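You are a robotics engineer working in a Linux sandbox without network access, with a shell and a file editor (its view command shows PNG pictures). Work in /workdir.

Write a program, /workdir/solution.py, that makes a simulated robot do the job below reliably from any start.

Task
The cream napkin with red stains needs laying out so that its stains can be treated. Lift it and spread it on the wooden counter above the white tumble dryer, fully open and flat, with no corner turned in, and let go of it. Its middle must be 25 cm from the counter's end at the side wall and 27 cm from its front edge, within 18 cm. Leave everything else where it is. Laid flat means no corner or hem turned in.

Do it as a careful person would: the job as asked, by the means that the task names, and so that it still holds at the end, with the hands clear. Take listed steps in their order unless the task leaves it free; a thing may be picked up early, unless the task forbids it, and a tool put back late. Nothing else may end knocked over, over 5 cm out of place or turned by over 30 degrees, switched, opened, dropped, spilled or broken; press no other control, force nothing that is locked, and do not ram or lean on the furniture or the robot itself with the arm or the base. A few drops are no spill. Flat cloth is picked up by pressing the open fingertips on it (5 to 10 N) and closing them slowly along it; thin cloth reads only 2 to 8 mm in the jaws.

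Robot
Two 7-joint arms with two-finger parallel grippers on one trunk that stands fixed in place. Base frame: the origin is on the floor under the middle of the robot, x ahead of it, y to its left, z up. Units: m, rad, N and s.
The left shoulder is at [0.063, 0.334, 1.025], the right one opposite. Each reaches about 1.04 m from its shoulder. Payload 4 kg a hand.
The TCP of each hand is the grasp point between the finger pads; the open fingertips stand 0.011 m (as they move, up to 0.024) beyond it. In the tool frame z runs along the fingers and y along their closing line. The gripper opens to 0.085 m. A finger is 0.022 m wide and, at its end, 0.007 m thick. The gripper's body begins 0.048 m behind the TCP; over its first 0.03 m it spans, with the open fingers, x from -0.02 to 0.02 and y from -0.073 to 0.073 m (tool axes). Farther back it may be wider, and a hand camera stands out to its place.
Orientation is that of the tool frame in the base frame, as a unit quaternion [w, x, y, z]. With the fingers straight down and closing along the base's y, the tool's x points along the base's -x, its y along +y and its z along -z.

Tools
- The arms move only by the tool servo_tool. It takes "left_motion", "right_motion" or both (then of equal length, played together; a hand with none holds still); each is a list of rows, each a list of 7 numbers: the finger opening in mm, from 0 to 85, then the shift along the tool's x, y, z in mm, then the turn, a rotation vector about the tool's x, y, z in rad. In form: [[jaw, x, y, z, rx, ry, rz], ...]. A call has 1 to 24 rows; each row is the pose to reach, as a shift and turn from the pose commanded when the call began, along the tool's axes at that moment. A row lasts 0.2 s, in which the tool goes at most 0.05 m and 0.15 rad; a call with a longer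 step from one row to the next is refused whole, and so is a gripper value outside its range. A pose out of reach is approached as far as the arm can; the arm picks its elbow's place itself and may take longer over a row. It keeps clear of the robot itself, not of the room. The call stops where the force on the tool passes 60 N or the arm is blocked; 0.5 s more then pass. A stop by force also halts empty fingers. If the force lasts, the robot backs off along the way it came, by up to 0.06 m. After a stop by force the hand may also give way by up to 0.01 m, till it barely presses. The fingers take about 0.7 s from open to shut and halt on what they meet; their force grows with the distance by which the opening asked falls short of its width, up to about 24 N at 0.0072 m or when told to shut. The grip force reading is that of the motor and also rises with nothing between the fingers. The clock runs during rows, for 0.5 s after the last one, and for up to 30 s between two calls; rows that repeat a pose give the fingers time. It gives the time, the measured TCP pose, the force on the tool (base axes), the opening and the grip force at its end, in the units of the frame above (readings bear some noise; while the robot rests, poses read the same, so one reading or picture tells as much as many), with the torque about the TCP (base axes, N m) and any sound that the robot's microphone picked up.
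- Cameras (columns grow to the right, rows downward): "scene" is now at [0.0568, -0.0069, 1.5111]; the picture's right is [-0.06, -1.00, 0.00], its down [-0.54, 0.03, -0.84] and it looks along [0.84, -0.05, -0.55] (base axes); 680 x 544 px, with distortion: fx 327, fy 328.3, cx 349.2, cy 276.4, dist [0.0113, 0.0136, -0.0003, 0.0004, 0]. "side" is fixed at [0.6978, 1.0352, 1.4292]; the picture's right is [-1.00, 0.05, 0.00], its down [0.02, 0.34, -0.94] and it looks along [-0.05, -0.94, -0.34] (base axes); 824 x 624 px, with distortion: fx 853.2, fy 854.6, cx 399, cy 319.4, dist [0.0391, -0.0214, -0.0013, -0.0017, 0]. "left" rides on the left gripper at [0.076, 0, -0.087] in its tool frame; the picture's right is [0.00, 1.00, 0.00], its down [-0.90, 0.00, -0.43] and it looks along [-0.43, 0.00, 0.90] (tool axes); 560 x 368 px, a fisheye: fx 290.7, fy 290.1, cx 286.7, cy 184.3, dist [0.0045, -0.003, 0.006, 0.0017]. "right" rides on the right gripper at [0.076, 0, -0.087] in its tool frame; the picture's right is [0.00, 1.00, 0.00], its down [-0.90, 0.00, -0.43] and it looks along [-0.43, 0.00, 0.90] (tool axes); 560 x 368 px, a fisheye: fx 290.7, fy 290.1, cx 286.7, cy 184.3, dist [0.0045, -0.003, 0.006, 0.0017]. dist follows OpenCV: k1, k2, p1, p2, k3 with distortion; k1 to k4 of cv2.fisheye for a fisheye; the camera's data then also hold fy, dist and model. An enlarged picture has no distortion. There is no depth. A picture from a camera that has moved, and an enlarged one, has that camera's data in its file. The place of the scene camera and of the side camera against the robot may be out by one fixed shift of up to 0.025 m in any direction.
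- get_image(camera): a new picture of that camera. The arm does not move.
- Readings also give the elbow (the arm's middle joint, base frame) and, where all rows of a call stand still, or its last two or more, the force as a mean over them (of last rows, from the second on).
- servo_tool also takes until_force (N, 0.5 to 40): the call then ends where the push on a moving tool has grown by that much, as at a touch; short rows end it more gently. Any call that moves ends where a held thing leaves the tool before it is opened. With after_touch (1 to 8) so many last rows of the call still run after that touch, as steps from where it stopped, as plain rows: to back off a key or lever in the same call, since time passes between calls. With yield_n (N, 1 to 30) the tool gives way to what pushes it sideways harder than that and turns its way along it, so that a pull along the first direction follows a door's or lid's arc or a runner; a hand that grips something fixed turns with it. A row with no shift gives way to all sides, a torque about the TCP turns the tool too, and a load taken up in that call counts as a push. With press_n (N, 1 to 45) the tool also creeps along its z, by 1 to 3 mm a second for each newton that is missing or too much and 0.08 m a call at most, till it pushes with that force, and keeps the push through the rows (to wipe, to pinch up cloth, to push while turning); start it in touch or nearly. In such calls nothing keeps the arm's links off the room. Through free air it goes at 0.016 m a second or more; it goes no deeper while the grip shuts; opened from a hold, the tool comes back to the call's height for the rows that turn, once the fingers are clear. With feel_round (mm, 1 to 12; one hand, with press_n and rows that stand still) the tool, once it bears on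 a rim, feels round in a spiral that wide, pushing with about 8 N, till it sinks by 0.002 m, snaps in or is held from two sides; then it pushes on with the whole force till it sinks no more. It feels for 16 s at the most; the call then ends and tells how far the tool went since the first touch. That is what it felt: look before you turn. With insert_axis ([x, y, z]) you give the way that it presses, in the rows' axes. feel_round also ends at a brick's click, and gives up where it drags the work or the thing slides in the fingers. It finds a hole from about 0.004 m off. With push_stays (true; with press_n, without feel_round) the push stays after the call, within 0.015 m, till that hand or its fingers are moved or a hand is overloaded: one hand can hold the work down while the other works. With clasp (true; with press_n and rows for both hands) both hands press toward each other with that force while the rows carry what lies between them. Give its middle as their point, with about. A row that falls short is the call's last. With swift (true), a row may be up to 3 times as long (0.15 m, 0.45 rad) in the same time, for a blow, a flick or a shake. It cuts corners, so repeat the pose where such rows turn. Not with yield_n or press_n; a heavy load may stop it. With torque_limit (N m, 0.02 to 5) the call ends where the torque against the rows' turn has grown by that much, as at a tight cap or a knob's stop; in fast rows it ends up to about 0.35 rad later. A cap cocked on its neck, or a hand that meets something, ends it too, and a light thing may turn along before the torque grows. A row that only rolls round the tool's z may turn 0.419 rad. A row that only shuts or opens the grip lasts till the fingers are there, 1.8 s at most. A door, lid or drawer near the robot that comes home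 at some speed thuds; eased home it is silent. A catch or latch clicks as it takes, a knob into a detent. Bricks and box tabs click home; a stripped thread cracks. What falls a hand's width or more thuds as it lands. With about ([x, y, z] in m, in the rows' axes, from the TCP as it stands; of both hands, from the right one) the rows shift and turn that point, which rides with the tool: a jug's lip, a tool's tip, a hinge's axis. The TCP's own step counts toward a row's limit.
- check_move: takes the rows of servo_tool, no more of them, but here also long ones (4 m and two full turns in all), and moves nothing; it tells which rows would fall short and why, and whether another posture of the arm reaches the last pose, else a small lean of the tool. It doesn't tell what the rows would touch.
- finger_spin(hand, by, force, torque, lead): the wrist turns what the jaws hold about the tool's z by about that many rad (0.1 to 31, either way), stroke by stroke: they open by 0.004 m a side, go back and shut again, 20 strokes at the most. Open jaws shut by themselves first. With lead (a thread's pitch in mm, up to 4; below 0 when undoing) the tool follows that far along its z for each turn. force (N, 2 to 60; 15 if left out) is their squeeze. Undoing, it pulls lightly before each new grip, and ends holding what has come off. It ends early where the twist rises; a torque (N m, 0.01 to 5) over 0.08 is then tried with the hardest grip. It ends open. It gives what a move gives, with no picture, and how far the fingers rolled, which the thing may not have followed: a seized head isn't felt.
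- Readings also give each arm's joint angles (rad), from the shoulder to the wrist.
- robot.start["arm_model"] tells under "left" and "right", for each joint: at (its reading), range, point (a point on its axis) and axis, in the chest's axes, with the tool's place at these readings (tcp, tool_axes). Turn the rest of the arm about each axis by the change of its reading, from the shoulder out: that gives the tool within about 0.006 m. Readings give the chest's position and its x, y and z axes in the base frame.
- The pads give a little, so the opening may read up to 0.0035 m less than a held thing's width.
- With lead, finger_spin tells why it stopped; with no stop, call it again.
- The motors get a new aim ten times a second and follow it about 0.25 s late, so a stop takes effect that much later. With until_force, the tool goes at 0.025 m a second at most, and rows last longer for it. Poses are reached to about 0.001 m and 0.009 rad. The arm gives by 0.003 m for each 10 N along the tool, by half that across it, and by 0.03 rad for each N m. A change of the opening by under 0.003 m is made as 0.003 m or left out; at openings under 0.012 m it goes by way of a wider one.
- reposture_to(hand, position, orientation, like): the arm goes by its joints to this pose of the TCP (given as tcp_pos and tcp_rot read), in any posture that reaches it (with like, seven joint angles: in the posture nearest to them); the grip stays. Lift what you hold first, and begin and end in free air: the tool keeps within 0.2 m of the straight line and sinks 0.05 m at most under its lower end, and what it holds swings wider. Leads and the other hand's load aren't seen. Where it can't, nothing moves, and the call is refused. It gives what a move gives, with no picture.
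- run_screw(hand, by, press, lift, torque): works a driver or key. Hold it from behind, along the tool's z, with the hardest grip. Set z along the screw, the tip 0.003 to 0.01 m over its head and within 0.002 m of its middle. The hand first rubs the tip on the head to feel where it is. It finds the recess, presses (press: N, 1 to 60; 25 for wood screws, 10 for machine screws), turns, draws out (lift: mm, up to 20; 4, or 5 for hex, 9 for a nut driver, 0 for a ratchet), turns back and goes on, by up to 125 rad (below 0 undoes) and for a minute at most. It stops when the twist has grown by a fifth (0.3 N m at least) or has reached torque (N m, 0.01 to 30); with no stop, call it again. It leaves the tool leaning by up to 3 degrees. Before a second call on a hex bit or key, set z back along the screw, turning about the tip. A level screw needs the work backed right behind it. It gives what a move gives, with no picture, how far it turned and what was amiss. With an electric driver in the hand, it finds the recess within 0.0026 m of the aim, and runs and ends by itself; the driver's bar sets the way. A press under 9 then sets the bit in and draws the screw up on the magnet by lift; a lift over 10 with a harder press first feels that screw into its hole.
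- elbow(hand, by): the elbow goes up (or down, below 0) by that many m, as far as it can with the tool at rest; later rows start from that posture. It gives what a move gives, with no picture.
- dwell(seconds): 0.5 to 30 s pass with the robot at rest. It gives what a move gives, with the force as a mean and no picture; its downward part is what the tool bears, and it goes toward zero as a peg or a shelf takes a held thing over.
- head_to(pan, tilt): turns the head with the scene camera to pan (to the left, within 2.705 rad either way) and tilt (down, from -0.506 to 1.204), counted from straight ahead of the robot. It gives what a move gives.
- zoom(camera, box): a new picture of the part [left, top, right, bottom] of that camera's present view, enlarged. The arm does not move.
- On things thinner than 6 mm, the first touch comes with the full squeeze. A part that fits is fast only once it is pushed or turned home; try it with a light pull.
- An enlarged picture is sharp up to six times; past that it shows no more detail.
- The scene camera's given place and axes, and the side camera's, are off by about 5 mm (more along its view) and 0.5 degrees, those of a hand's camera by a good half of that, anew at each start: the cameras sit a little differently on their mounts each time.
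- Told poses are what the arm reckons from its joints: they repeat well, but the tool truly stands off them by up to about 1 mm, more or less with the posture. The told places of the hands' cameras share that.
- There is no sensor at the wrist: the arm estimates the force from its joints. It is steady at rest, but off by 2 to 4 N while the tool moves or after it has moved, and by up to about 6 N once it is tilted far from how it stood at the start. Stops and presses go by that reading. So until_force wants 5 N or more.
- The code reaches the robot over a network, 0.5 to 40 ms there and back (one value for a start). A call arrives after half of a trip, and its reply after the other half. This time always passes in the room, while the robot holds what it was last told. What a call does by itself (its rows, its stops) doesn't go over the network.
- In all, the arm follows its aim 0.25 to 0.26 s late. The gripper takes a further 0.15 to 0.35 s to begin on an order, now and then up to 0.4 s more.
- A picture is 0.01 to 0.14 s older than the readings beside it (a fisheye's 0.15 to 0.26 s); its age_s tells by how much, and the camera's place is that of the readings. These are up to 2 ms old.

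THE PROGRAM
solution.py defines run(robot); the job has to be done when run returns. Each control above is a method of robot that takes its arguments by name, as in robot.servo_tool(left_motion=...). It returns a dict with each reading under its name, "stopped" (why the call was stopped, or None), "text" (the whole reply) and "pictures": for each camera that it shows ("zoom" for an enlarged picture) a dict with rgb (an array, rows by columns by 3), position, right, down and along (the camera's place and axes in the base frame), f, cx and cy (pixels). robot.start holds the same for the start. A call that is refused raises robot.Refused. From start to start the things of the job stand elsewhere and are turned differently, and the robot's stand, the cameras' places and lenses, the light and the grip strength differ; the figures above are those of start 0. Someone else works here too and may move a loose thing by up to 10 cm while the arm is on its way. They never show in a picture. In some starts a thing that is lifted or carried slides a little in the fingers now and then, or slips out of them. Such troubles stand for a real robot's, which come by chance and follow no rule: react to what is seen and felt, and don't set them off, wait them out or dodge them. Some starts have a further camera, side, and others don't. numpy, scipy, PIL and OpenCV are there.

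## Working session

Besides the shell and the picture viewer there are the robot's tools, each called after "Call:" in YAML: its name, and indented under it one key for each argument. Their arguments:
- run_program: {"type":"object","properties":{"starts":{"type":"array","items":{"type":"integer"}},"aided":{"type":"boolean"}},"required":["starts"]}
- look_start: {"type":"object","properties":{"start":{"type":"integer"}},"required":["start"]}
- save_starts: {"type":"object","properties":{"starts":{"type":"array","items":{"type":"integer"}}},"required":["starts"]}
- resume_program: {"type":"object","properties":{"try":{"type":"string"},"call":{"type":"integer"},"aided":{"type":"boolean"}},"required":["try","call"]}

Start 0 reads:
time_s: 0.0
left_tcp_pos: [0.3695, 0.0697, 1.1909]
left_tcp_rot: [0.0, 0.0, 1.0, 0.0]
left_force: [0.0, 0.0, 0.0]
left_torque: [0.0, 0.0, 0.0]
left_grip_width: 0.0852
left_gripper_force: 0.1
left_joint angles: [0.599, 0.239, -0.14, 1.121, 0.033, 1.784, 2.414]
left_elbow: [0.1452, 0.2788, 1.4339]
right_tcp_pos: [0.3176, -0.2008, 1.2003]
right_tcp_rot: [0.001, 0.0, 1.0, 0.0]
right_force: [0.0, 0.0, 0.0]
right_torque: [0.0, 0.0, 0.0]
right_grip_width: 0.0852
right_gripper_force: 0.0
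right_joint angles: [0.461, -0.047, 0.0, 1.41, 0.0, 1.777, 2.681]
right_elbow: [0.0451, -0.3438, 1.445]
chest position: [0.0, -0.0, 1.0248]
chest axes: [[1.0, 0.0001, 0.0], [-0.0001, 1.0, 0.0], [0.0, 0.0, 1.0]]
head pan, tilt: [-0.061, 0.576]
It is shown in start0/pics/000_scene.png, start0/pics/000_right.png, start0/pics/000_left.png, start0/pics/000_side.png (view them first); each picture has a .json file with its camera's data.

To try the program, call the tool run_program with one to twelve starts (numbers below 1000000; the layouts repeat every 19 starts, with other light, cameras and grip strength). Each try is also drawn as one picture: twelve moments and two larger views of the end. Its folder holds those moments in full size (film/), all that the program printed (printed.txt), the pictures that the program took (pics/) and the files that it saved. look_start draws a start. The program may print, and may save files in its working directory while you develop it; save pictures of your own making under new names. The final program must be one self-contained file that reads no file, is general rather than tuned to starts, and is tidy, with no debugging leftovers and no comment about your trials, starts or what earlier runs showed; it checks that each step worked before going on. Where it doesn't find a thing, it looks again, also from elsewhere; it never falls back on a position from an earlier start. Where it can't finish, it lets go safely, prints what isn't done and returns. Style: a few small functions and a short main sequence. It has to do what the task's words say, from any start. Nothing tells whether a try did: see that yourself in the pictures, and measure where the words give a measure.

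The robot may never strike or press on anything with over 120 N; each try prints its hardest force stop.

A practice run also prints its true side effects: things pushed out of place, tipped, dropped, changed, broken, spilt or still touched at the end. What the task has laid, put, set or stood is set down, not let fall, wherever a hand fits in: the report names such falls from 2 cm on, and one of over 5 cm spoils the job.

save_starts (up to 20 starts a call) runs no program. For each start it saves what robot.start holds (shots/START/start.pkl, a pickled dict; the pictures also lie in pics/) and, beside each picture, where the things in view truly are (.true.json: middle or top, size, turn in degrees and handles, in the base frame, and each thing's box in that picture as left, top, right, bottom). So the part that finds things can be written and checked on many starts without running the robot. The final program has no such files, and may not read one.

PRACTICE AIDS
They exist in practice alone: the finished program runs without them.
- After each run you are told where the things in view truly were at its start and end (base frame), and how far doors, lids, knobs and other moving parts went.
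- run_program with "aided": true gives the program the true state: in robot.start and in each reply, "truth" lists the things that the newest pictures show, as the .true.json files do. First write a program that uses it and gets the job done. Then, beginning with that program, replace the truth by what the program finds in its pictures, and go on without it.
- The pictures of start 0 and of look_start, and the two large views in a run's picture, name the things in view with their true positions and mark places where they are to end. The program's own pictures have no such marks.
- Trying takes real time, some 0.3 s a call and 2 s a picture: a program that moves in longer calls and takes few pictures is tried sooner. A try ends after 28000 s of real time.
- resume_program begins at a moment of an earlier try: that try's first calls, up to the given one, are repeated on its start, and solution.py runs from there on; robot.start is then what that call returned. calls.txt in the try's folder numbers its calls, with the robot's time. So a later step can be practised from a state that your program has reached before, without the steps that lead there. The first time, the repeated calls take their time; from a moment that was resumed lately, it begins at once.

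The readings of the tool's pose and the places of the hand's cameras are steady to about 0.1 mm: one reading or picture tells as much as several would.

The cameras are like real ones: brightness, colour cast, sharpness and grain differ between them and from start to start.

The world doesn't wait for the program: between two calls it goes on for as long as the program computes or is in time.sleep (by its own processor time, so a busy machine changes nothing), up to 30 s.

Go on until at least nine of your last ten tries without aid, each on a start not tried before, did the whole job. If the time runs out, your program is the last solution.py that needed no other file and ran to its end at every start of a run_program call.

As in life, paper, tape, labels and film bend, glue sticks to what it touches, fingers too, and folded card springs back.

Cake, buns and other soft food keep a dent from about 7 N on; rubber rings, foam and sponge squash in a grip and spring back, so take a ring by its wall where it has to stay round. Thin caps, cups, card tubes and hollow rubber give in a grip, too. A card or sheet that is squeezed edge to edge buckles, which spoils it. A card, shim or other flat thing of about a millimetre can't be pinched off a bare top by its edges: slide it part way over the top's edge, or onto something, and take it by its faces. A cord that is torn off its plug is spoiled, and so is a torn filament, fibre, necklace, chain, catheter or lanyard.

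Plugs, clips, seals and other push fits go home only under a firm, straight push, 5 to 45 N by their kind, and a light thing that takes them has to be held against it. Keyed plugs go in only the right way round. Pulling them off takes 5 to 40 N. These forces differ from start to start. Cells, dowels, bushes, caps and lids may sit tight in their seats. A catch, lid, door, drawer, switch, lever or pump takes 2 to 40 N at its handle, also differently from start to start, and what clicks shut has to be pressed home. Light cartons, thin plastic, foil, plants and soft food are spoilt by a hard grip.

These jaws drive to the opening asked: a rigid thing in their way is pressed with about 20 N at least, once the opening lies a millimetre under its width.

```bash
cd /workdir; ls -laR . | head -50; cat start0/pics/*.json; nproc; free -g; python3 -c "import cv2, numpy, scipy; print(cv2.__version__, numpy.__version__, scipy.__version__)"; pip list 2>/dev/null
```

```text
.:
total 16
drwxr-xr-x  4 agent agent 4096 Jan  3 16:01 .
drwxr-xr-x 22 root  root  4096 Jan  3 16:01 ..
drwxr-xr-x  2 agent agent 4096 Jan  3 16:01 pics
drwxr-xr-x  3 agent agent 4096 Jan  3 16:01 start0

./pics:
total 8
drwxr-xr-x 2 agent agent 4096 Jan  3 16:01 .
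drwxr-xr-x 4 agent agent 4096 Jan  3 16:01 ..

./start0:
total 12
drwxr-xr-x 3 agent agent 4096 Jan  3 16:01 .
drwxr-xr-x 4 agent agent 4096 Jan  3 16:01 ..
drwxr-xr-x 2 agent agent 4096 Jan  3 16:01 pics

./start0/pics:
total 1480
drwxr-xr-x 2 agent agent   4096 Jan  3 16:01 .
drwxr-xr-x 3 agent agent   4096 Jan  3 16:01 ..
-rw-r--r-- 1 agent agent    269 Jan  1  1970 000_left.json
-rw-r--r-- 1 agent agent 231055 Jan  1  1970 000_left.png
-rw-r--r-- 1 agent agent    272 Jan  1  1970 000_right.json
-rw-r--r-- 1 agent agent 259982 Jan  1  1970 000_right.png
-rw-r--r-- 1 agent agent    278 Jan  1  1970 000_scene.json
-rw-r--r-- 1 agent agent 479619 Jan  1  1970 000_scene.png
-rw-r--r-- 1 agent agent    277 Jan  1  1970 000_side.json
-rw-r--r-- 1 agent agent 510179 Jan  1  1970 000_side.png
{"position": [0.294, 0.0714, 1.2775], "right": [-0.0016, 1.0, -0.0006], "down": [0.9031, 0.0017, 0.4296], "along": [0.4296, 0.0002, -0.9031], "f": 290.7, "cx": 286.7, "cy": 184.3, "fy": 290.1, "dist": [0.0045, -0.003, 0.006, 0.0017], "model": "fisheye", "age_s": 0.202}{"position": [0.2407, -0.2004, 1.2865], "right": [-0.0004, 1.0, -0.0006], "down": [0.9023, 0.0006, 0.4311], "along": [0.4311, -0.0004, -0.9023], "f": 290.7, "cx": 286.7, "cy": 184.3, "fy": 290.1, "dist": [0.0045, -0.003, 0.006, 0.0017], "model": "fisheye", "age_s": 0.189}{"position": [0.0568, -0.0069, 1.5111], "right": [-0.0611, -0.9981, 0.0], "down": [-0.5443, 0.0333, -0.8383], "along": [0.8367, -0.0512, -0.5453], "f": 327.0, "cx": 349.2, "cy": 276.4, "fy": 328.3, "dist": [0.0113, 0.0136, -0.0003, 0.0004, 0], "model": "radial", "age_s": 0.103}{"position": [0.6978, 1.0352, 1.4292], "right": [-0.9987, 0.0505, 0.0], "down": [0.0171, 0.3392, -0.9405], "along": [-0.0475, -0.9393, -0.3397], "f": 853.2, "cx": 399.0, "cy": 319.4,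 "fy": 854.6, "dist": [0.0391, -0.0214, -0.0013, -0.0017, 0], "model": "radial", "age_s": 0.08}2
               total        used        free      shared  buff/cache   available
Mem:               3           0           3           0           0           3
Swap:              0           0           0
4.12.0 2.3.5 1.16.1
```

View /workdir/start0/pics/000_scene.png

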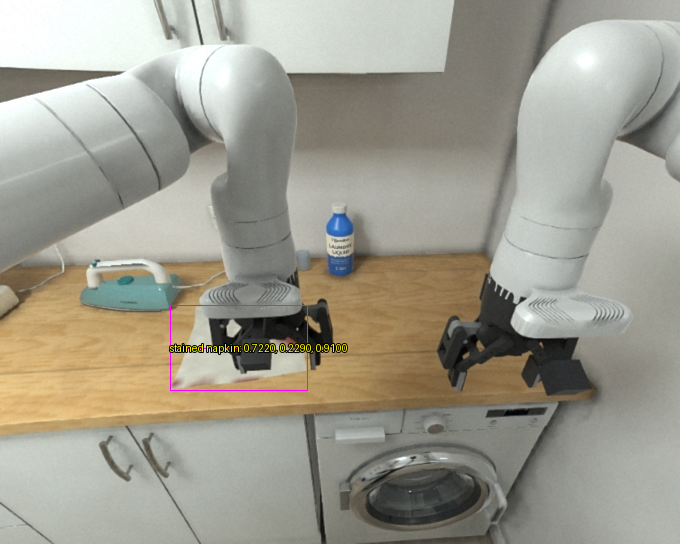

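View /workdir/start0/pics/000_side.png

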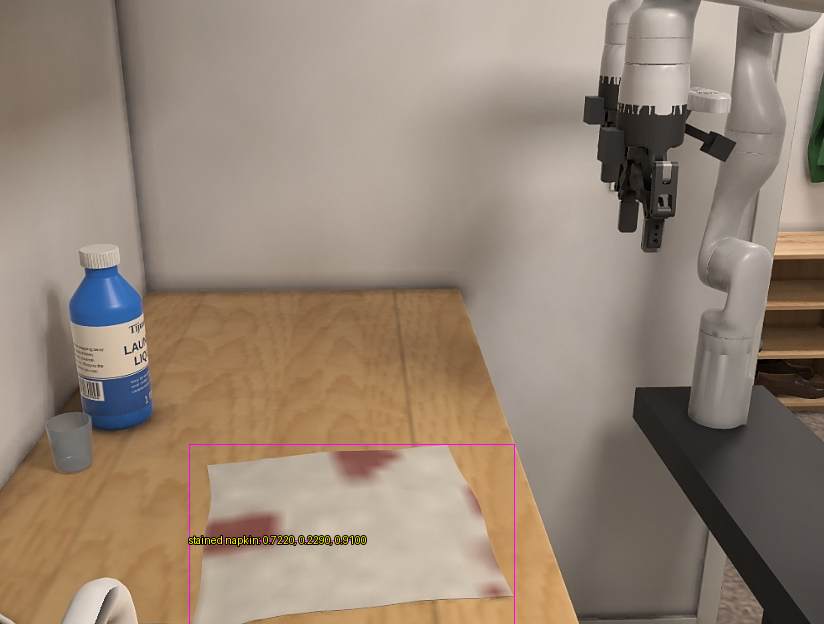

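View /workdir/start0/pics/000_left.png

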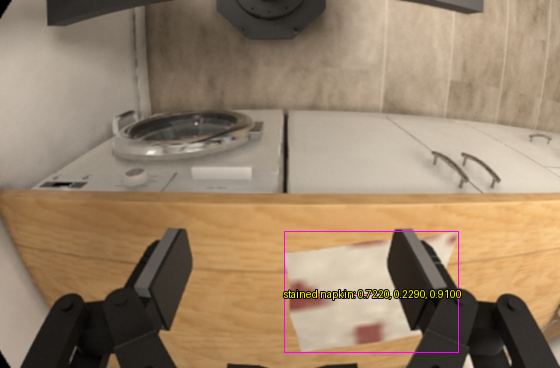

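View /workdir/start0/pics/000_right.png

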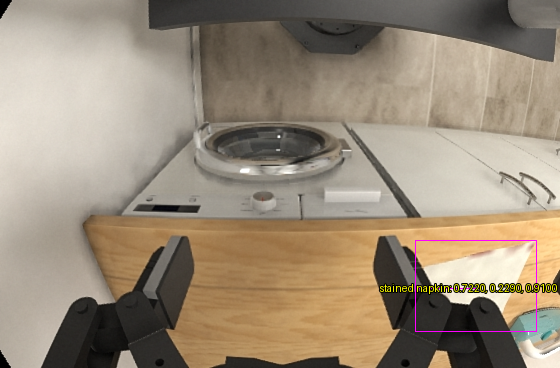

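Call:
save_starts:
  starts: [0,1,2,3,4,5,6,7,8,9,10,11,12,13,14,15,16,17,18]

```text
shots/0: start.pkl, pics/000_scene.true.json, pics/000_right.true.json, pics/000_left.true.json, pics/000_side.true.json
shots/1: start.pkl, pics/000_scene.true.json, pics/000_right.true.json, pics/000_left.true.json, pics/000_side.true.json
shots/2: start.pkl, pics/000_scene.true.json, pics/000_right.true.json, pics/000_left.true.json, pics/000_side.true.json
shots/3: start.pkl, pics/000_scene.true.json, pics/000_right.true.json, pics/000_left.true.json, pics/000_side.true.json
shots/4: start.pkl, pics/000_scene.true.json, pics/000_right.true.json, pics/000_left.true.json, pics/000_side.true.json
shots/5: start.pkl, pics/000_scene.true.json, pics/000_right.true.json, pics/000_left.true.json, pics/000_side.true.json
shots/6: start.pkl, pics/000_scene.true.json, pics/000_right.true.json, pics/000_left.true.json, pics/000_side.true.json
shots/7: start.pkl, pics/000_scene.true.json, pics/000_right.true.json, pics/000_left.true.json, pics/000_side.true.json
shots/8: start.pkl, pics/000_scene.true.json, pics/000_right.true.json, pics/000_left.true.json, pics/000_side.true.json
shots/9: start.pkl, pics/000_scene.true.json, pics/000_right.true.json, pics/000_left.true.json, pics/000_side.true.json
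shots/10: start.pkl, pics/000_scene.true.json, pics/000_right.true.json, pics/000_left.true.json, pics/000_side.true.json
shots/11: start.pkl, pics/000_scene.true.json, pics/000_right.true.json, pics/000_left.true.json, pics/000_side.true.json
shots/12: start.pkl, pics/000_scene.true.json, pics/000_right.true.json, pics/000_left.true.json, pics/000_side.true.json
shots/13: start.pkl, pics/000_scene.true.json, pics/000_right.true.json, pics/000_left.true.json, pics/000_side.true.json
shots/14: start.pkl, pics/000_scene.true.json, pics/000_right.true.json, pics/000_left.true.json, pics/000_side.true.json
shots/15: start.pkl, pics/000_scene.true.json, pics/000_right.true.json, pics/000_left.true.json, pics/000_side.true.json
shots/16: start.pkl, pics/000_scene.true.json, pics/000_right.true.json, pics/000_left.true.json, pics/000_side.true.json
shots/17: start.pkl, pics/000_scene.true.json, pics/000_right.true.json, pics/000_left.true.json, pics/000_side.true.json
shots/18: start.pkl, pics/000_scene.true.json, pics/000_right.true.json, pics/000_left.true.json, pics/000_side.true.json
```

```bash
cd /workdir; ls shots/0 shots/0/pics; cat shots/0/pics/000_scene.true.json; echo; python3 -c "
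import pickle
d=pickle.load(open('shots/0/start.pkl','rb'))
for k,v in d.items():
    if k=='pictures':
        for c,p in v.items(): print(c,{a:(b if a!='rgb' else b.shape) for a,b in p.items()})
    else: print(k,repr(v))
"
for i in $(seq 0 18); do echo $i; cat shots/$i/pics/000_scene.true.json; echo; done
```

```text
shots/0:
pics
start.pkl

shots/0/pics:
000_left.json
000_left.png
000_left.true.json
000_right.json
000_right.png
000_right.true.json
000_scene.json
000_scene.png
000_scene.true.json
000_side.json
000_side.png
000_side.true.json
{"time_s": 0.0, "things": [{"name": "stained napkin", "centre": [0.722, 0.229, 0.91], "corners": [[0.59, 0.063, 0.911], [0.891, 0.102, 0.911], [0.858, 0.404, 0.911], [0.558, 0.365, 0.911]], "top_z": 0.912, "own_corners": [[0.858, 0.404, 0.911], [0.558, 0.365, 0.911], [0.59, 0.063, 0.911], [0.891, 0.102, 0.911]], "lies_open": 1.0, "box": [170, 305, 307, 390]}, {"name": "folding space", "top": [0.771, -0.341, 0.91], "size": [0.38, 0.44], "yaw": -90.0}]}
stopped None
text 'time_s: 0.0\nleft_tcp_pos: [0.3695, 0.0697, 1.1909]\nleft_tcp_rot: [0.0, 0.0, 1.0, 0.0]\nleft_force: [0.0, 0.0, 0.0]\nleft_torque: [0.0, 0.0, 0.0]\nleft_grip_width: 0.0852\nleft_gripper_force: 0.1\nleft_joint angles: [0.599, 0.239, -0.14, 1.121, 0.033, 1.784, 2.414]\nleft_elbow: [0.1452, 0.2788, 1.4339]\nright_tcp_pos: [0.3176, -0.2008, 1.2003]\nright_tcp_rot: [0.001, 0.0, 1.0, 0.0]\nright_force: [0.0, 0.0, 0.0]\nright_torque: [0.0, 0.0, 0.0]\nright_grip_width: 0.0852\nright_gripper_force: 0.0\nright_joint angles: [0.461, -0.047, 0.0, 1.41, 0.0, 1.777, 2.681]\nright_elbow: [0.0451, -0.3438, 1.445]\nchest position: [0.0, -0.0, 1.0248]\nchest axes: [[1.0, 0.0001, 0.0], [-0.0001, 1.0, 0.0], [0.0, 0.0, 1.0]]\nhead pan, tilt: [-0.061, 0.576]'
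time_s 0.0
left_tcp_pos [0.3695, 0.0697, 1.1909]
left_tcp_rot [0.0, 0.0, 1.0, 0.0]
left_force [0.0, 0.0, 0.0]
left_torque [0.0, 0.0, 0.0]
left_grip_width 0.0852
left_gripper_force 0.1
left_joint angles [0.599, 0.239, -0.14, 1.121, 0.033, 1.784, 2.414]
left_elbow [0.1452, 0.2788, 1.4339]
right_tcp_pos [0.3176, -0.2008, 1.2003]
right_tcp_rot [0.001, 0.0, 1.0, 0.0]
right_force [0.0, 0.0, 0.0]
right_torque [0.0, 0.0, 0.0]
right_grip_width 0.0852
right_gripper_force 0.0
right_joint angles [0.461, -0.047, 0.0, 1.41, 0.0, 1.777, 2.681]
right_elbow [0.0451, -0.3438, 1.445]
chest position [0.0, -0.0, 1.0248]
chest axes [[1.0, 0.0001, 0.0], [-0.0001, 1.0, 0.0], [0.0, 0.0, 1.0]]
head pan, tilt [-0.061, 0.576]
scene {'position': array([ 0.0568, -0.0069,  1.5111]), 'right': array([-0.0611, -0.9981,  0.    ]), 'down': array([-0.5443,  0.0333, -0.8383]), 'along': array([ 0.8367, -0.0512, -0.5453]), 'f': 327.0, 'cx': 349.2, 'cy': 276.4, 'fy': 328.3, 'dist': array([ 0.0113,  0.0136, -0.0003,  0.0004,  0.    ]), 'model': 'radial', 'age_s': 0.103, 'rgb': (544, 680, 3)}
right {'position': array([ 0.2407, -0.2004,  1.2865]), 'right': array([-4.e-04,  1.e+00, -6.e-04]), 'down': array([9.023e-01, 6.000e-04, 4.311e-01]), 'along': array([ 4.311e-01, -4.000e-04, -9.023e-01]), 'f': 290.7, 'cx': 286.7, 'cy': 184.3, 'fy': 290.1, 'dist': array([ 0.0045, -0.003 ,  0.006 ,  0.0017]), 'model': 'fisheye', 'age_s': 0.189, 'rgb': (368, 560, 3)}
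left {'position': array([0.294 , 0.0714, 1.2775]), 'right': array([-1.6e-03,  1.0e+00, -6.0e-04]), 'down': array([0.9031, 0.0017, 0.4296]), 'along': array([ 4.296e-01,  2.000e-04, -9.031e-01]), 'f': 290.7, 'cx': 286.7, 'cy': 184.3, 'fy': 290.1, 'dist': array([ 0.0045, -0.003 ,  0.006 ,  0.0017]), 'model': 'fisheye', 'age_s': 0.202, 'rgb': (368, 560, 3)}
side {'position': array([0.6978, 1.0352, 1.4292]), 'right': array([-0.9987,  0.0505,  0.    ]), 'down': array([ 0.0171,  0.3392, -0.9405]), 'along': array([-0.0475, -0.9393, -0.3397]), 'f': 853.2, 'cx': 399.0, 'cy': 319.4, 'fy': 854.6, 'dist': array([ 0.0391, -0.0214, -0.0013, -0.0017,  0.    ]), 'model': 'radial', 'age_s': 0.08, 'rgb': (624, 824, 3)}
arm_model {'left': {'at': [0.5983, 0.23911, -0.13945, 1.12068, 0.03334, 1.78442, 2.41431], 'range': [[-3.05433, 3.05433], [-2.19911, 2.19911], [-3.05433, 3.05433], [0.03491, 2.53073], [-3.05433, 3.05433], [-2.04204, 2.04204], [-3.05433, 3.05433]], 'point': [[0.06, 0.33, -0.1284], [0.063, 0.3344, 0.0], [0.1078, 0.3117, 0.2044], [0.1447, 0.2789, 0.409], [0.2927, 0.1388, 0.4533], [0.3699, 0.0699, 0.4757], [0.3697, 0.0698, 0.3083]], 'axis': [[0.0, 0.0, -1.0], [0.5632, 0.8263, 0.0], [0.1957, -0.1334, 0.9716], [0.6693, 0.7422, -0.0329], [0.7305, -0.6493, 0.2115], [0.6644, 0.7474, -0.0003], [-0.0006, 0.0001, -1.0]], 'slides': [False, False, False, False, False, False, False], 'tcp': [0.3696, 0.0698, 0.1662], 'tool_axes': [[-1.0, -0.0006, 0.0006], [-0.0006, 1.0, 0.0001], [-0.0006, 0.0001, -1.0]]}, 'right': {'at': [0.46077, -0.0473, 0.00035, 1.41058, 0.00052, 1.77709, 2.681], 'range': [[-3.05433, 3.05433], [-2.19911, 2.19911], [-3.05433, 3.05433], [0.03491, 2.53073], [-3.05433, 3.05433], [-2.04204, 2.04204], [-3.05433, 3.05433]], 'point': [[0.06, -0.33, -0.1284], [0.0624, -0.3348, 0.0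], [0.0563, -0.345, 0.2101], [0.0446, -0.3437, 0.4203], [0.2244, -0.2473, 0.4632], [0.3172, -0.2011, 0.4851], [0.3174, -0.2009, 0.3176]], 'axis': [[0.0, 0.0, 1.0], [-0.4447, 0.8957, 0.0], [0.0424, 0.021, -0.9989], [-0.4444, 0.8958, 0.0], [-0.8766, -0.4349, -0.2061], [-0.4443, 0.8959, -0.0005], [-0.0013, -0.0001, 1.0]], 'slides': [False, False, False, False, False, False, False], 'tcp': [0.3176, -0.2009, 0.1756], 'tool_axes': [[-1.0, 0.0003, -0.0013], [0.0003, 1.0, 0.0001], [0.0013, 0.0001, -1.0]]}}
0
{"time_s": 0.0, "things": [{"name": "stained napkin", "centre": [0.722, 0.229, 0.91], "corners": [[0.59, 0.063, 0.911], [0.891, 0.102, 0.911], [0.858, 0.404, 0.911], [0.558, 0.365, 0.911]], "top_z": 0.912, "own_corners": [[0.858, 0.404, 0.911], [0.558, 0.365, 0.911], [0.59, 0.063, 0.911], [0.891, 0.102, 0.911]], "lies_open": 1.0, "box": [170, 305, 307, 390]}, {"name": "folding space", "top": [0.771, -0.341, 0.91], "size": [0.38, 0.44], "yaw": -90.0}]}
1
{"time_s": 0.0, "things": [{"name": "stained napkin", "centre": [0.727, 0.254, 0.91], "corners": [[0.59, 0.093, 0.911], [0.892, 0.121, 0.911], [0.869, 0.425, 0.911], [0.568, 0.396, 0.911]], "top_z": 0.912, "own_corners": [[0.869, 0.425, 0.911], [0.568, 0.396, 0.911], [0.59, 0.093, 0.911], [0.892, 0.121, 0.911]], "lies_open": 1.0, "box": [155, 288, 291, 380]}, {"name": "folding space", "top": [0.756, -0.317, 0.91], "size": [0.38, 0.44], "yaw": -92.0}, {"name": "tumble dryer program dial", "centre": [0.506, -0.212, 0.776], "handles": [[0.504, -0.212, 0.776]], "moves": "turns", "axis": [1.0, -0.04, 0.0], "pivot": [0.516, -0.212, 0.776], "now": -0.0, "shut_open": [0.0, 315.0], "box": [405, 408, 426, 427]}]}
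2
{"time_s": 0.0, "things": [{"name": "stained napkin", "centre": [0.749, 0.239, 0.91], "corners": [[0.617, 0.074, 0.911], [0.918, 0.112, 0.911], [0.885, 0.414, 0.911], [0.585, 0.376, 0.911]], "top_z": 0.912, "own_corners": [[0.885, 0.414, 0.911], [0.585, 0.376, 0.911], [0.617, 0.074, 0.911], [0.918, 0.112, 0.911]], "lies_open": 1.0, "box": [185, 323, 315, 402]}, {"name": "folding space", "top": [0.797, -0.33, 0.91], "size": [0.38, 0.44], "yaw": -90.0}, {"name": "utility light switch", "centre": [0.195, -0.565, 1.15], "handles": [[0.195, -0.563, 1.141]], "moves": "turns", "axis": [-1.0, 0.01, 0.0], "pivot": [0.195, -0.567, 1.15], "now": 20.0, "shut_open": [0.0, 20.0]}]}
3
{"time_s": 0.0, "things": [{"name": "stained napkin", "centre": [0.682, 0.324, 0.91], "corners": [[0.572, 0.144, 0.911], [0.865, 0.218, 0.911], [0.797, 0.514, 0.911], [0.503, 0.44, 0.911]], "top_z": 0.912, "own_corners": [[0.797, 0.514, 0.911], [0.503, 0.44, 0.911], [0.572, 0.144, 0.911], [0.865, 0.218, 0.911]], "lies_open": 1.0, "box": [160, 284, 296, 382]}, {"name": "folding space", "top": [0.798, -0.235, 0.91], "size": [0.38, 0.44], "yaw": -83.0}, {"name": "tumble dryer water tank", "centre": [0.595, 0.021, 0.768], "handles": [[0.5, 0.012, 0.751]], "moves": "slides", "axis": [-0.99, -0.11, 0.0], "now": 0.0, "shut_open": [0.0, 0.2], "box": [307, 391, 393, 428]}, {"name": "tumble dryer program dial", "centre": [0.534, -0.17, 0.776], "handles": [[0.532, -0.17, 0.776]], "moves": "turns", "axis": [0.99, 0.11, 0.0], "pivot": [0.545, -0.169, 0.776], "now": -0.0, "shut_open": [0.0, 315.0], "box": [412, 397, 434, 415]}]}
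4
{"time_s": 0.0, "things": [{"name": "stained napkin", "centre": [0.709, 0.317, 0.91], "corners": [[0.589, 0.144, 0.911], [0.886, 0.202, 0.911], [0.834, 0.501, 0.911], [0.537, 0.444, 0.911]], "top_z": 0.912, "own_corners": [[0.834, 0.501, 0.911], [0.537, 0.444, 0.911], [0.589, 0.144, 0.911], [0.886, 0.202, 0.911]], "lies_open": 1.0, "box": [182, 226, 308, 308]}, {"name": "folding space", "top": [0.794, -0.248, 0.91], "size": [0.38, 0.44], "yaw": -87.0}, {"name": "utility light switch", "centre": [0.209, -0.52, 1.15], "handles": [[0.209, -0.518, 1.141]], "moves": "turns", "axis": [-1.0, -0.06, 0.0], "pivot": [0.209, -0.523, 1.15], "now": 20.0, "shut_open": [0.0, 20.0]}, {"name": "tumble dryer program dial", "centre": [0.535, -0.168, 0.776], "handles": [[0.533, -0.168, 0.776]], "moves": "turns", "axis": [1.0, 0.06, 0.0], "pivot": [0.545, -0.167, 0.776], "now": -0.0, "shut_open": [0.0, 315.0], "box": [416, 343, 436, 360]}, {"name": "tumble dryer power button", "centre": [0.552, -0.322, 0.76], "handles": [[0.55, -0.322, 0.76]], "moves": "slides", "axis": [1.0, 0.06, 0.0], "now": -0.0, "shut_open": [0.0, 0.002], "box": [480, 350, 485, 355]}]}
5
{"time_s": 0.0, "things": [{"name": "stained napkin", "centre": [0.758, 0.213, 0.91], "corners": [[0.61, 0.062, 0.911], [0.913, 0.07, 0.911], [0.911, 0.374, 0.911], [0.609, 0.366, 0.911]], "top_z": 0.912, "own_corners": [[0.911, 0.374, 0.911], [0.609, 0.366, 0.911], [0.61, 0.062, 0.911], [0.913, 0.07, 0.911]], "lies_open": 1.0, "box": [170, 216, 303, 299]}, {"name": "folding space", "top": [0.747, -0.358, 0.91], "size": [0.38, 0.44], "yaw": -96.0}, {"name": "utility light switch", "centre": [0.125, -0.53, 1.15], "handles": [[0.126, -0.528, 1.141]], "moves": "turns", "axis": [-0.99, 0.11, 0.0], "pivot": [0.125, -0.532, 1.15], "now": 20.0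, "shut_open": [0.0, 20.0]}, {"name": "tumble dryer water tank", "centre": [0.606, -0.063, 0.768], "handles": [[0.511, -0.051, 0.751]], "moves": "slides", "axis": [-0.99, 0.11, 0.0], "now": 0.0, "shut_open": [0.0, 0.2], "box": [309, 330, 395, 360]}, {"name": "tumble dryer program dial", "centre": [0.505, -0.236, 0.776], "handles": [[0.503, -0.236, 0.776]], "moves": "turns", "axis": [0.99, -0.11, 0.0], "pivot": [0.515, -0.238, 0.776], "now": -0.0, "shut_open": [0.0, 315.0], "box": [414, 339, 435, 357]}]}
6
{"time_s": 0.0, "things": [{"name": "stained napkin", "centre": [0.727, 0.305, 0.91], "corners": [[0.594, 0.141, 0.911], [0.895, 0.176, 0.911], [0.865, 0.479, 0.911], [0.565, 0.443, 0.911]], "top_z": 0.912, "own_corners": [[0.865, 0.479, 0.911], [0.565, 0.443, 0.911], [0.594, 0.141, 0.911], [0.895, 0.176, 0.911]], "lies_open": 1.0, "box": [200, 296, 307, 360]}, {"name": "folding space", "top": [0.77, -0.265, 0.91], "size": [0.38, 0.44], "yaw": -91.0}, {"name": "utility light switch", "centre": [0.167, -0.494, 1.15], "handles": [[0.167, -0.492, 1.141]], "moves": "turns", "axis": [-1.0, 0.01, 0.0], "pivot": [0.167, -0.496, 1.15], "now": 20.0, "shut_open": [0.0, 20.0]}, {"name": "tumble dryer program dial", "centre": [0.517, -0.166, 0.776], "handles": [[0.515, -0.166, 0.776]], "moves": "turns", "axis": [1.0, -0.01, 0.0], "pivot": [0.527, -0.166, 0.776], "now": -0.0, "shut_open": [0.0, 315.0], "box": [398, 395, 416, 410]}]}
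7
{"time_s": 0.0, "things": [{"name": "stained napkin", "centre": [0.72, 0.28, 0.91], "corners": [[0.593, 0.111, 0.911], [0.892, 0.157, 0.911], [0.852, 0.458, 0.911], [0.553, 0.412, 0.911]], "top_z": 0.912, "own_corners": [[0.852, 0.458, 0.911], [0.553, 0.412, 0.911], [0.593, 0.111, 0.911], [0.892, 0.157, 0.911]], "lies_open": 1.0, "box": [180, 257, 294, 329]}, {"name": "folding space", "top": [0.783, -0.288, 0.91], "size": [0.38, 0.44], "yaw": -89.0}, {"name": "utility light switch", "centre": [0.187, -0.538, 1.15], "handles": [[0.187, -0.536, 1.141]], "moves": "turns", "axis": [-1.0, -0.02, 0.0], "pivot": [0.187, -0.54, 1.15], "now": 20.0, "shut_open": [0.0, 20.0]}, {"name": "tumble dryer program dial", "centre": [0.526, -0.198, 0.776], "handles": [[0.524, -0.198, 0.776]], "moves": "turns", "axis": [1.0, 0.02, 0.0], "pivot": [0.537, -0.198, 0.776], "now": -0.0, "shut_open": [0.0, 315.0], "box": [391, 347, 409, 361]}]}
8
{"time_s": 0.0, "things": [{"name": "stained napkin", "centre": [0.709, 0.308, 0.91], "corners": [[0.592, 0.132, 0.911], [0.888, 0.197, 0.911], [0.829, 0.495, 0.911], [0.533, 0.43, 0.911]], "top_z": 0.912, "own_corners": [[0.829, 0.495, 0.911], [0.533, 0.43, 0.911], [0.592, 0.132, 0.911], [0.888, 0.197, 0.911]], "lies_open": 1.0, "box": [164, 262, 302, 343]}, {"name": "folding space", "top": [0.806, -0.255, 0.91], "size": [0.38, 0.44], "yaw": -85.0}, {"name": "utility light switch", "centre": [0.228, -0.541, 1.15], "handles": [[0.228, -0.539, 1.141]], "moves": "turns", "axis": [-1.0, -0.08, 0.0], "pivot": [0.228, -0.543, 1.15], "now": 20.0, "shut_open": [0.0, 20.0]}, {"name": "tumble dryer program dial", "centre": [0.545, -0.181, 0.776], "handles": [[0.543, -0.181, 0.776]], "moves": "turns", "axis": [1.0, 0.08, 0.0], "pivot": [0.555, -0.18, 0.776], "now":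 -0.0, "shut_open": [0.0, 315.0], "box": [421, 373, 443, 392]}]}
9
{"time_s": 0.0, "things": [{"name": "stained napkin", "centre": [0.716, 0.315, 0.91], "corners": [[0.59, 0.146, 0.911], [0.889, 0.194, 0.911], [0.847, 0.495, 0.911], [0.548, 0.446, 0.911]], "top_z": 0.912, "own_corners": [[0.847, 0.495, 0.911], [0.548, 0.446, 0.911], [0.59, 0.146, 0.911], [0.889, 0.194, 0.911]], "lies_open": 1.0, "box": [152, 286, 295, 379]}, {"name": "folding space", "top": [0.783, -0.252, 0.91], "size": [0.38, 0.44], "yaw": -88.0}, {"name": "tumble dryer program dial", "centre": [0.526, -0.165, 0.776], "handles": [[0.524, -0.165, 0.776]], "moves": "turns", "axis": [1.0, 0.03, 0.0], "pivot": [0.536, -0.164, 0.776], "now": -0.0, "shut_open": [0.0, 315.0], "box": [417, 419, 440, 439]}, {"name": "tumble dryer water tank", "centre": [0.603, 0.021, 0.768], "handles": [[0.507, 0.02, 0.751]], "moves": "slides", "axis": [-1.0, -0.03, 0.0], "now": 0.0, "shut_open": [0.0, 0.2], "box": [301, 410, 396, 445]}, {"name": "tumble dryer power button", "centre": [0.538, -0.319, 0.76], "handles": [[0.537, -0.319, 0.76]], "moves": "slides", "axis": [1.0, 0.03, 0.0], "now": -0.0, "shut_open": [0.0, 0.002], "box": [490, 428, 497, 433]}]}
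10
{"time_s": 0.0, "things": [{"name": "stained napkin", "centre": [0.752, 0.231, 0.91], "corners": [[0.612, 0.072, 0.911], [0.914, 0.096, 0.911], [0.896, 0.399, 0.911], [0.595, 0.376, 0.911]], "top_z": 0.912, "own_corners": [[0.896, 0.399, 0.911], [0.595, 0.376, 0.911], [0.612, 0.072, 0.911], [0.914, 0.096, 0.911]], "lies_open": 1.0, "box": [175, 219, 294, 298]}, {"name": "folding space", "top": [0.772, -0.34, 0.91], "size": [0.38, 0.44], "yaw": -93.0}, {"name": "tumble dryer program dial", "centre": [0.523, -0.232, 0.776], "handles": [[0.521, -0.231, 0.776]], "moves": "turns", "axis": [1.0, -0.05, 0.0], "pivot": [0.533, -0.232, 0.776], "now": -0.0, "shut_open": [0.0, 315.0], "box": [397, 321, 416, 336]}]}
11
{"time_s": 0.0, "things": [{"name": "stained napkin", "centre": [0.701, 0.356, 0.91], "corners": [[0.586, 0.179, 0.911], [0.881, 0.246, 0.911], [0.82, 0.544, 0.911], [0.525, 0.477, 0.911]], "top_z": 0.912, "own_corners": [[0.82, 0.544, 0.911], [0.525, 0.477, 0.911], [0.586, 0.179, 0.911], [0.881, 0.246, 0.911]], "lies_open": 1.0, "box": [177, 278, 309, 361]}, {"name": "folding space", "top": [0.803, -0.206, 0.91], "size": [0.38, 0.44], "yaw": -85.0}, {"name": "utility light switch", "centre": [0.227, -0.497, 1.15], "handles": [[0.227, -0.495, 1.141]], "moves": "turns", "axis": [-1.0, -0.09, 0.0], "pivot": [0.227, -0.499, 1.15], "now": 20.0, "shut_open": [0.0, 20.0]}, {"name": "tumble dryer program dial", "centre": [0.541, -0.134, 0.776], "handles": [[0.539, -0.134, 0.776]], "moves": "turns", "axis": [1.0, 0.09, 0.0], "pivot": [0.551, -0.133, 0.776], "now": -0.0, "shut_open": [0.0, 315.0], "box": [424, 405, 447, 424]}]}
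12
{"time_s": 0.0, "things": [{"name": "stained napkin", "centre": [0.726, 0.177, 0.91], "corners": [[0.585, 0.02, 0.911], [0.887, 0.04, 0.911], [0.873, 0.344, 0.911], [0.571, 0.323, 0.911]], "top_z": 0.912, "own_corners": [[0.873, 0.344, 0.911], [0.571, 0.323, 0.911], [0.585, 0.02, 0.911], [0.887, 0.04, 0.911]], "lies_open": 1.0, "box": [175, 206, 294, 289]}, {"name": "folding space", "top": [0.741, -0.394, 0.91], "size": [0.38, 0.44], "yaw": -94.0}, {"name": "utility light switch", "centre": [0.127, -0.593, 1.15], "handles": [[0.127, -0.591, 1.141]], "moves": "turns", "axis": [-1.0, 0.06, 0.0], "pivot": [0.126, -0.595, 1.15], "now": 20.0, "shut_open": [0.0, 20.0]}]}
13
{"time_s": 0.0, "things": [{"name": "stained napkin", "centre": [0.747, 0.212, 0.91], "corners": [[0.599, 0.062, 0.911], [0.901, 0.068, 0.911], [0.901, 0.372, 0.911], [0.598, 0.366, 0.911]], "top_z": 0.912, "own_corners": [[0.901, 0.372, 0.911], [0.598, 0.366, 0.911], [0.599, 0.062, 0.911], [0.901, 0.068, 0.911]], "lies_open": 1.0, "box": [175, 207, 295, 286]}, {"name": "folding space", "top": [0.735, -0.359, 0.91], "size": [0.38, 0.44], "yaw": -96.0}, {"name": "utility light switch", "centre": [0.112, -0.529, 1.15], "handles": [[0.112, -0.527, 1.141]], "moves": "turns", "axis": [-0.99, 0.11, 0.0], "pivot": [0.112, -0.531, 1.15], "now": 20.0, "shut_open": [0.0, 20.0]}, {"name": "tumble dryer water tank", "centre": [0.595, -0.063, 0.768], "handles": [[0.499, -0.051, 0.751]], "moves": "slides", "axis": [-0.99, 0.11, 0.0], "now": 0.0, "shut_open": [0.0, 0.2], "box": [304, 310, 381, 337]}]}
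14
{"time_s": 0.0, "things": [{"name": "stained napkin", "centre": [0.728, 0.213, 0.91], "corners": [[0.587, 0.055, 0.911], [0.889, 0.077, 0.911], [0.873, 0.38, 0.911], [0.572, 0.358, 0.911]], "top_z": 0.912, "own_corners": [[0.873, 0.38, 0.911], [0.572, 0.358, 0.911], [0.587, 0.055, 0.911], [0.889, 0.077, 0.911]], "lies_open": 1.0, "box": [189, 252, 306, 330]}, {"name": "folding space", "top": [0.745, -0.359, 0.91], "size": [0.38, 0.44], "yaw": -93.0}, {"name": "tumble dryer water tank", "centre": [0.59, -0.07, 0.768], "handles": [[0.494, -0.063, 0.751]], "moves": "slides", "axis": [-1.0, 0.06, 0.0], "now": 0.0, "shut_open": [0.0, 0.2], "box": [315, 349, 391, 378]}, {"name": "utility light switch", "centre": [0.132, -0.56, 1.15], "handles": [[0.132, -0.558, 1.141]], "moves": "turns", "axis": [-1.0, 0.06, 0.0], "pivot": [0.132, -0.562, 1.15], "now": 20.0, "shut_open": [0.0, 20.0]}]}
15
{"time_s": 0.0, "things": [{"name": "stained napkin", "centre": [0.735, 0.234, 0.91], "corners": [[0.602, 0.07, 0.911], [0.903, 0.106, 0.911], [0.872, 0.408, 0.911], [0.572, 0.372, 0.911]], "top_z": 0.912, "own_corners": [[0.872, 0.408, 0.911], [0.572, 0.372, 0.911], [0.602, 0.07, 0.911], [0.903, 0.106, 0.911]], "lies_open": 1.0, "box": [211, 267, 322, 337]}, {"name": "folding space", "top": [0.778, -0.336, 0.91], "size": [0.38, 0.44], "yaw": -91.0}]}
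16
{"time_s": 0.0, "things": [{"name": "stained napkin", "centre": [0.747, 0.24, 0.91], "corners": [[0.609, 0.081, 0.911], [0.91, 0.106, 0.911], [0.891, 0.409, 0.911], [0.59, 0.385, 0.911]], "top_z": 0.912, "own_corners": [[0.891, 0.409, 0.911], [0.59, 0.385, 0.911], [0.609, 0.081, 0.911], [0.91, 0.106, 0.911]], "lies_open": 1.0, "box": [155, 238, 295, 314]}, {"name": "folding space", "top": [0.77, -0.33, 0.91], "size": [0.38, 0.44], "yaw": -93.0}, {"name": "tumble dryer program dial", "centre": [0.52, -0.223, 0.776], "handles": [[0.518, -0.223, 0.776]], "moves": "turns", "axis": [1.0, -0.05, 0.0], "pivot": [0.531, -0.223, 0.776], "now": -0.0, "shut_open": [0.0, 315.0], "box": [415, 351, 437, 369]}]}
17
{"time_s": 0.0, "things": [{"name": "stained napkin", "centre": [0.72, 0.198, 0.91], "corners": [[0.58, 0.04, 0.911], [0.882, 0.063, 0.911], [0.865, 0.367, 0.911], [0.564, 0.344, 0.911]], "top_z": 0.912, "own_corners": [[0.865, 0.367, 0.911], [0.564, 0.344, 0.911], [0.58, 0.04, 0.911], [0.882, 0.063, 0.911]], "lies_open": 1.0, "box": [147, 285, 295, 388]}, {"name": "folding space", "top": [0.739, -0.372, 0.91], "size": [0.38, 0.44], "yaw": -93.0}, {"name": "utility light switch", "centre": [0.126, -0.576, 1.15], "handles": [[0.127, -0.574, 1.141]], "moves": "turns", "axis": [-1.0, 0.06, 0.0], "pivot": [0.126, -0.578, 1.15], "now": 20.0, "shut_open": [0.0, 20.0]}]}
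18
{"time_s": 0.0, "things": [{"name": "stained napkin", "centre": [0.695, 0.318, 0.91], "corners": [[0.576, 0.143, 0.911], [0.872, 0.203, 0.911], [0.819, 0.502, 0.911], [0.522, 0.443, 0.911]], "top_z": 0.912, "own_corners": [[0.819, 0.502, 0.911], [0.522, 0.443, 0.911], [0.576, 0.143, 0.911], [0.872, 0.203, 0.911]], "lies_open": 1.0, "box": [182, 287, 305, 368]}, {"name": "folding space", "top": [0.783, -0.247, 0.91], "size": [0.38, 0.44], "yaw": -86.0}, {"name": "utility light switch", "centre": [0.2, -0.523, 1.15], "handles": [[0.2, -0.521, 1.141]], "moves": "turns", "axis": [-1.0, -0.07, 0.0], "pivot": [0.2, -0.526, 1.15], "now": 20.0, "shut_open": [0.0, 20.0]}]}
```

```bash
cd /workdir; mkdir -p view; cat > mont.py <<'E'
import sys,cv2,numpy as np
def mont(files,out,cols,w):
    ims=[]
    for f in files:
        im=cv2.imread(f)
        if im is None: continue
        im=cv2.resize(im,(w,int(w*im.shape[0]/im.shape[1])),interpolation=cv2.INTER_AREA)
        cv2.putText(im,f[-40:],(3,14),0,0.42,(0,0,255),1)
        ims.append(im)
    h=max(i.shape[0] for i in ims)
    ims=[np.pad(i,((0,h-i.shape[0]),(0,0),(0,0))) for i in ims]
    while len(ims)%cols: ims.append(np.zeros_like(ims[0]))
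    cv2.imwrite(out,np.vstack([np.hstack(ims[i:i+cols]) for i in range(0,len(ims),cols)]))
if __name__=='__main__':
    mont(sys.argv[4:],sys.argv[1],int(sys.argv[2]),int(sys.argv[3]))
E
python3 mont.py view/a.png 4 450 shots/{1..12}/pics/000_scene.png
python3 mont.py view/b.png 4 450 shots/{1..12}/pics/000_side.png
python3 -c "
import pickle
for i in range(19):
    d=pickle.load(open(f'shots/{i}/start.pkl','rb'))
    print(i,d['left_tcp_pos'],d['left_tcp_rot'],d['right_tcp_pos'],d['right_tcp_rot'],d['head pan, tilt'],d['pictures']['scene']['position'],d['pictures']['scene']['f'],d['pictures']['scene']['rgb'].shape,d['pictures']['left']['model'],d['pictures']['left']['rgb'].shape,d['chest position'],list(d['pictures']))
    print('     ',d['left_joint angles'],d['right_joint angles'])
"
```

```text
0 [0.3695, 0.0697, 1.1909] [0.0, 0.0, 1.0, 0.0] [0.3176, -0.2008, 1.2003] [0.001, 0.0, 1.0, 0.0] [-0.061, 0.576] [ 0.0568 -0.0069  1.5111] 327.0 (544, 680, 3) fisheye (368, 560, 3) [0.0, -0.0, 1.0248] ['scene', 'right', 'left', 'side']
      [0.599, 0.239, -0.14, 1.121, 0.033, 1.784, 2.414] [0.461, -0.047, 0.0, 1.41, 0.0, 1.777, 2.681]
1 [0.3641, 0.0957, 1.1612] [0.001, 0.0, 1.0, -0.001] [0.3732, -0.268, 1.2021] [0.0, 0.0, 1.0, 0.0] [-0.065, 0.6] [ 0.0558 -0.0073  1.5085] 316.8 (544, 680, 3) fisheye (368, 560, 3) [-0.0, 0.0001, 1.0248] ['scene', 'right', 'left', 'side']
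      [0.572, 0.171, -0.101, 1.3, 0.017, 1.669, 2.471] [-0.951, 0.293, -1.578, 1.302, 0.304, 1.829, 2.595]
2 [0.3693, 0.0713, 1.1872] [0.0, 0.0, 1.0, 0.0] [0.3125, -0.2095, 1.2378] [0.0, 0.001, 1.0, 0.0] [-0.016, 0.508] [ 0.0597 -0.0019  1.5189] 313.2 (544, 680, 3) fisheye (368, 560, 3) [0.0001, -0.0, 1.025] ['scene', 'right', 'left', 'side']
      [0.623, 0.23, -0.099, 1.141, 0.023, 1.77, 2.426] [1.782, -0.178, 1.075, 1.306, 0.166, 1.916, 2.484]
3 [0.4218, 0.1829, 1.1435] [0.0, 0.001, 1.0, 0.0] [0.3444, -0.1517, 1.1815] [0.0, 0.001, 1.0, 0.0] [0.012, 0.621] [5.5000e-02 1.2000e-03 1.5063e+00] 322.3 (544, 680, 3) fisheye (368, 560, 3) [0.0001, -0.0001, 1.0247] ['scene', 'right', 'left', 'side']
      [-0.122, 0.241, -0.679, 1.325, 0.15, 1.627, 2.609] [0.55, 0.059, -0.009, 1.363, 0.0, 1.719, 2.583]
4 [0.3556, 0.1233, 1.1829] [0.0, 0.0, 1.0, 0.0] [0.41, -0.2079, 1.1552] [0.001, 0.0, 1.0, 0.001] [0.061, 0.775] [0.046  0.0062 1.4898] 322.2 (544, 680, 3) fisheye (368, 560, 3) [-0.0, -0.0001, 1.0248] ['scene', 'right', 'left', 'side']
      [0.525, 0.122, -0.098, 1.29, 0.012, 1.73, 2.52] [-0.443, 0.26, -1.047, 1.339, 0.225, 1.665, 2.576]
5 [0.5396, 0.0611, 1.1401] [0.0, 0.002, 1.0, 0.0] [0.3717, -0.2707, 1.2004] [0.0, 0.001, 1.0, 0.0] [-0.089, 0.794] [ 0.0445 -0.009   1.4878] 335.3 (544, 680, 3) fisheye (368, 560, 3) [-0.0, -0.0, 1.0246] ['scene', 'right', 'left', 'side']
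      [0.421, 0.641, -0.251, 0.667, 0.154, 1.847, 2.562] [-0.967, 0.328, -1.644, 1.314, 0.34, 1.838, 2.553]
6 [0.367, 0.0816, 1.1961] [0.0, 0.0, 1.0, 0.0] [0.3981, -0.2294, 1.1719] [0.001, 0.0, 1.0, 0.0] [0.002, 0.571] [5.7300e-02 2.0000e-04 1.5118e+00] 262.3 (544, 680, 3) fisheye (368, 560, 3) [-0.0001, -0.0, 1.0247] ['scene', 'right', 'left', 'side']
      [0.735, 0.209, 0.082, 1.14, -0.017, 1.792, 2.482] [-0.613, 0.246, -1.192, 1.33, 0.232, 1.716, 2.608]
7 [0.3655, 0.0898, 1.2019] [0.0, 0.0, 1.0, 0.0] [0.3781, -0.2603, 1.1897] [0.0, -0.001, 1.0, -0.001] [-0.058, 0.712] [ 0.0499 -0.0061  1.4963] 280.1 (544, 680, 3) fisheye (368, 560, 3) [-0.0, 0.0002, 1.0247] ['scene', 'right', 'left', 'side']
      [0.529, 0.206, -0.185, 1.131, 0.038, 1.808, 2.44] [2.033, -0.286, 1.424, 1.389, 0.291, 1.787, 2.594]
8 [0.3592, 0.1119, 1.1539] [0.0, 0.0, 1.0, 0.0] [0.4153, -0.1973, 1.1639] [0.0, 0.0, 1.0, 0.0] [0.028, 0.684] [0.0517 0.003  1.4993] 343.6 (544, 680, 3) fisheye (368, 560, 3) [-0.0001, -0.0001, 1.0247] ['scene', 'right', 'left', 'side']
      [0.567, 0.136, -0.072, 1.365, 0.01, 1.639, 2.505] [-0.223, 0.229, -0.771, 1.288, 0.159, 1.688, 2.625]
9 [0.431, 0.1602, 1.1438] [0.0, 0.0, 1.0, 0.0] [0.4003, -0.2259, 1.1729] [0.001, 0.0, 1.0, 0.001] [0.023, 0.604] [0.0557 0.0026 1.508 ] 356.6 (544, 680, 3) fisheye (368, 560, 3) [0.0, 0.0, 1.0249] ['scene', 'right', 'left', 'side']
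      [0.113, 0.255, -0.435, 1.274, 0.106, 1.635, 2.613] [-0.597, 0.26, -1.201, 1.318, 0.244, 1.723, 2.588]
10 [0.3654, 0.0897, 1.1853] [0.0, 0.0, 1.0, 0.0] [0.391, -0.242, 1.1902] [0.001, 0.0, 1.0, 0.0] [-0.108, 0.798] [ 0.0441 -0.0109  1.4873] 299.8 (544, 680, 3) fisheye (368, 560, 3) [-0.0, 0.0, 1.0247] ['scene', 'right', 'left', 'side']
      [0.466, 0.202, -0.265, 1.192, 0.054, 1.754, 2.424] [2.222, -0.34, 1.497, 1.344, 0.349, 1.806, 2.499]
11 [0.3414, 0.1578, 1.1819] [-0.001, 0.0, 1.0, 0.001] [0.345, -0.1506, 1.1685] [0.0, 0.0, 1.0, 0.0] [0.105, 0.62] [0.0545 0.0117 1.5063] 330.7 (544, 680, 3) fisheye (368, 560, 3) [-0.0001, 0.0, 1.0247] ['scene', 'right', 'left', 'side']
      [0.485, 0.049, -0.066, 1.375, 0.003, 1.721, 2.592] [0.33, 0.066, -0.25, 1.4, 0.017, 1.677, 2.564]
12 [0.374, 0.0375, 1.2227] [0.001, 0.0, 1.0, -0.001] [0.3329, -0.3165, 1.1992] [0.0, 0.0, 1.0, 0.0] [-0.201, 0.867] [ 0.0377 -0.019   1.4804] 284.7 (544, 680, 3) fisheye (368, 560, 3) [-0.0, 0.0, 1.0247] ['scene', 'right', 'left', 'side']
      [0.894, 0.321, 0.257, 0.902, -0.086, 1.923, 2.463] [1.888, -0.538, 0.977, 1.47, 0.475, 1.953, 2.349]
13 [0.4537, 0.0752, 1.1201] [0.0, 0.0, 1.0, 0.0] [0.3021, -0.2232, 1.2251] [0.0, -0.001, 1.0, -0.001] [-0.131, 0.836] [ 0.0412 -0.0127  1.4836] 305.4 (544, 680, 3) fisheye (368, 560, 3) [-0.0, -0.0001, 1.0248] ['scene', 'right', 'left', 'side']
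      [0.393, 0.396, -0.3, 1.141, 0.113, 1.618, 2.477] [1.63, -0.215, 0.913, 1.388, 0.178, 1.885, 2.471]
14 [0.4483, 0.0996, 1.1198] [0.0, 0.001, 1.0, 0.0] [0.3234, -0.1921, 1.1983] [-0.002, 0.001, 1.0, 0.0] [-0.099, 0.703] [ 0.05   -0.0105  1.4971] 291.2 (544, 680, 3) fisheye (368, 560, 3) [-0.0002, 0.0002, 1.0249] ['scene', 'right', 'left', 'side']
      [0.29, 0.36, -0.38, 1.206, 0.131, 1.6, 2.498] [0.658, -0.03, 0.175, 1.4, 0.003, 1.773, 2.656]
15 [0.3623, 0.1017, 1.1505] [0.0, 0.0, 1.0, 0.0] [0.3288, -0.1828, 1.1951] [-0.001, 0.0, 1.0, -0.001] [-0.002, 0.654] [ 5.3300e-02 -1.0000e-04  1.5024e+00] 283.0 (544, 680, 3) fisheye (368, 560, 3) [0.0, 0.0, 1.0249] ['scene', 'right', 'left', 'side']
      [0.639, 0.155, -0.007, 1.354, 0.0, 1.632, 2.498] [0.672, -0.009, 0.173, 1.391, 0.002, 1.761, 2.642]
16 [0.3605, 0.1066, 1.1991] [0.0, 0.001, 1.0, 0.0] [0.3836, -0.2542, 1.1896] [0.0, 0.0, 1.0, 0.0] [-0.068, 0.756] [ 0.0472 -0.0071  1.4917] 356.7 (544, 680, 3) fisheye (368, 560, 3) [0.0002, 0.0, 1.0247] ['scene', 'right', 'left', 'side']
      [0.616, 0.162, -0.024, 1.189, 0.003, 1.791, 2.503] [-0.846, 0.323, -1.531, 1.316, 0.332, 1.799, 2.536]
17 [0.3737, 0.0446, 1.2479] [0.001, 0.001, 1.0, 0.0] [0.2965, -0.2316, 1.2322] [-0.001, 0.001, 1.0, -0.003] [-0.129, 0.63] [ 0.0536 -0.0143  1.5052] 354.7 (544, 680, 3) fisheye (368, 560, 3) [0.0, 0.0001, 1.0248] ['scene', 'right', 'left', 'side']
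      [0.654, 0.346, -0.157, 0.78, 0.059, 2.018, 2.367] [1.578, -0.223, 0.864, 1.374, 0.183, 1.913, 2.475]
18 [0.3566, 0.1192, 1.1565] [0.0, 0.0, 1.0, 0.0] [0.3323, -0.176, 1.1883] [0.0, 0.001, 1.0, 0.0] [0.045, 0.607] [0.0555 0.005  1.5077] 294.5 (544, 680, 3) fisheye (368, 560, 3) [-0.0001, 0.0, 1.0248] ['scene', 'right', 'left', 'side']
      [0.613, 0.12, -0.002, 1.375, 0.0, 1.646, 2.527] [0.579, 0.005, 0.07, 1.398, 0.0, 1.738, 2.632]
```

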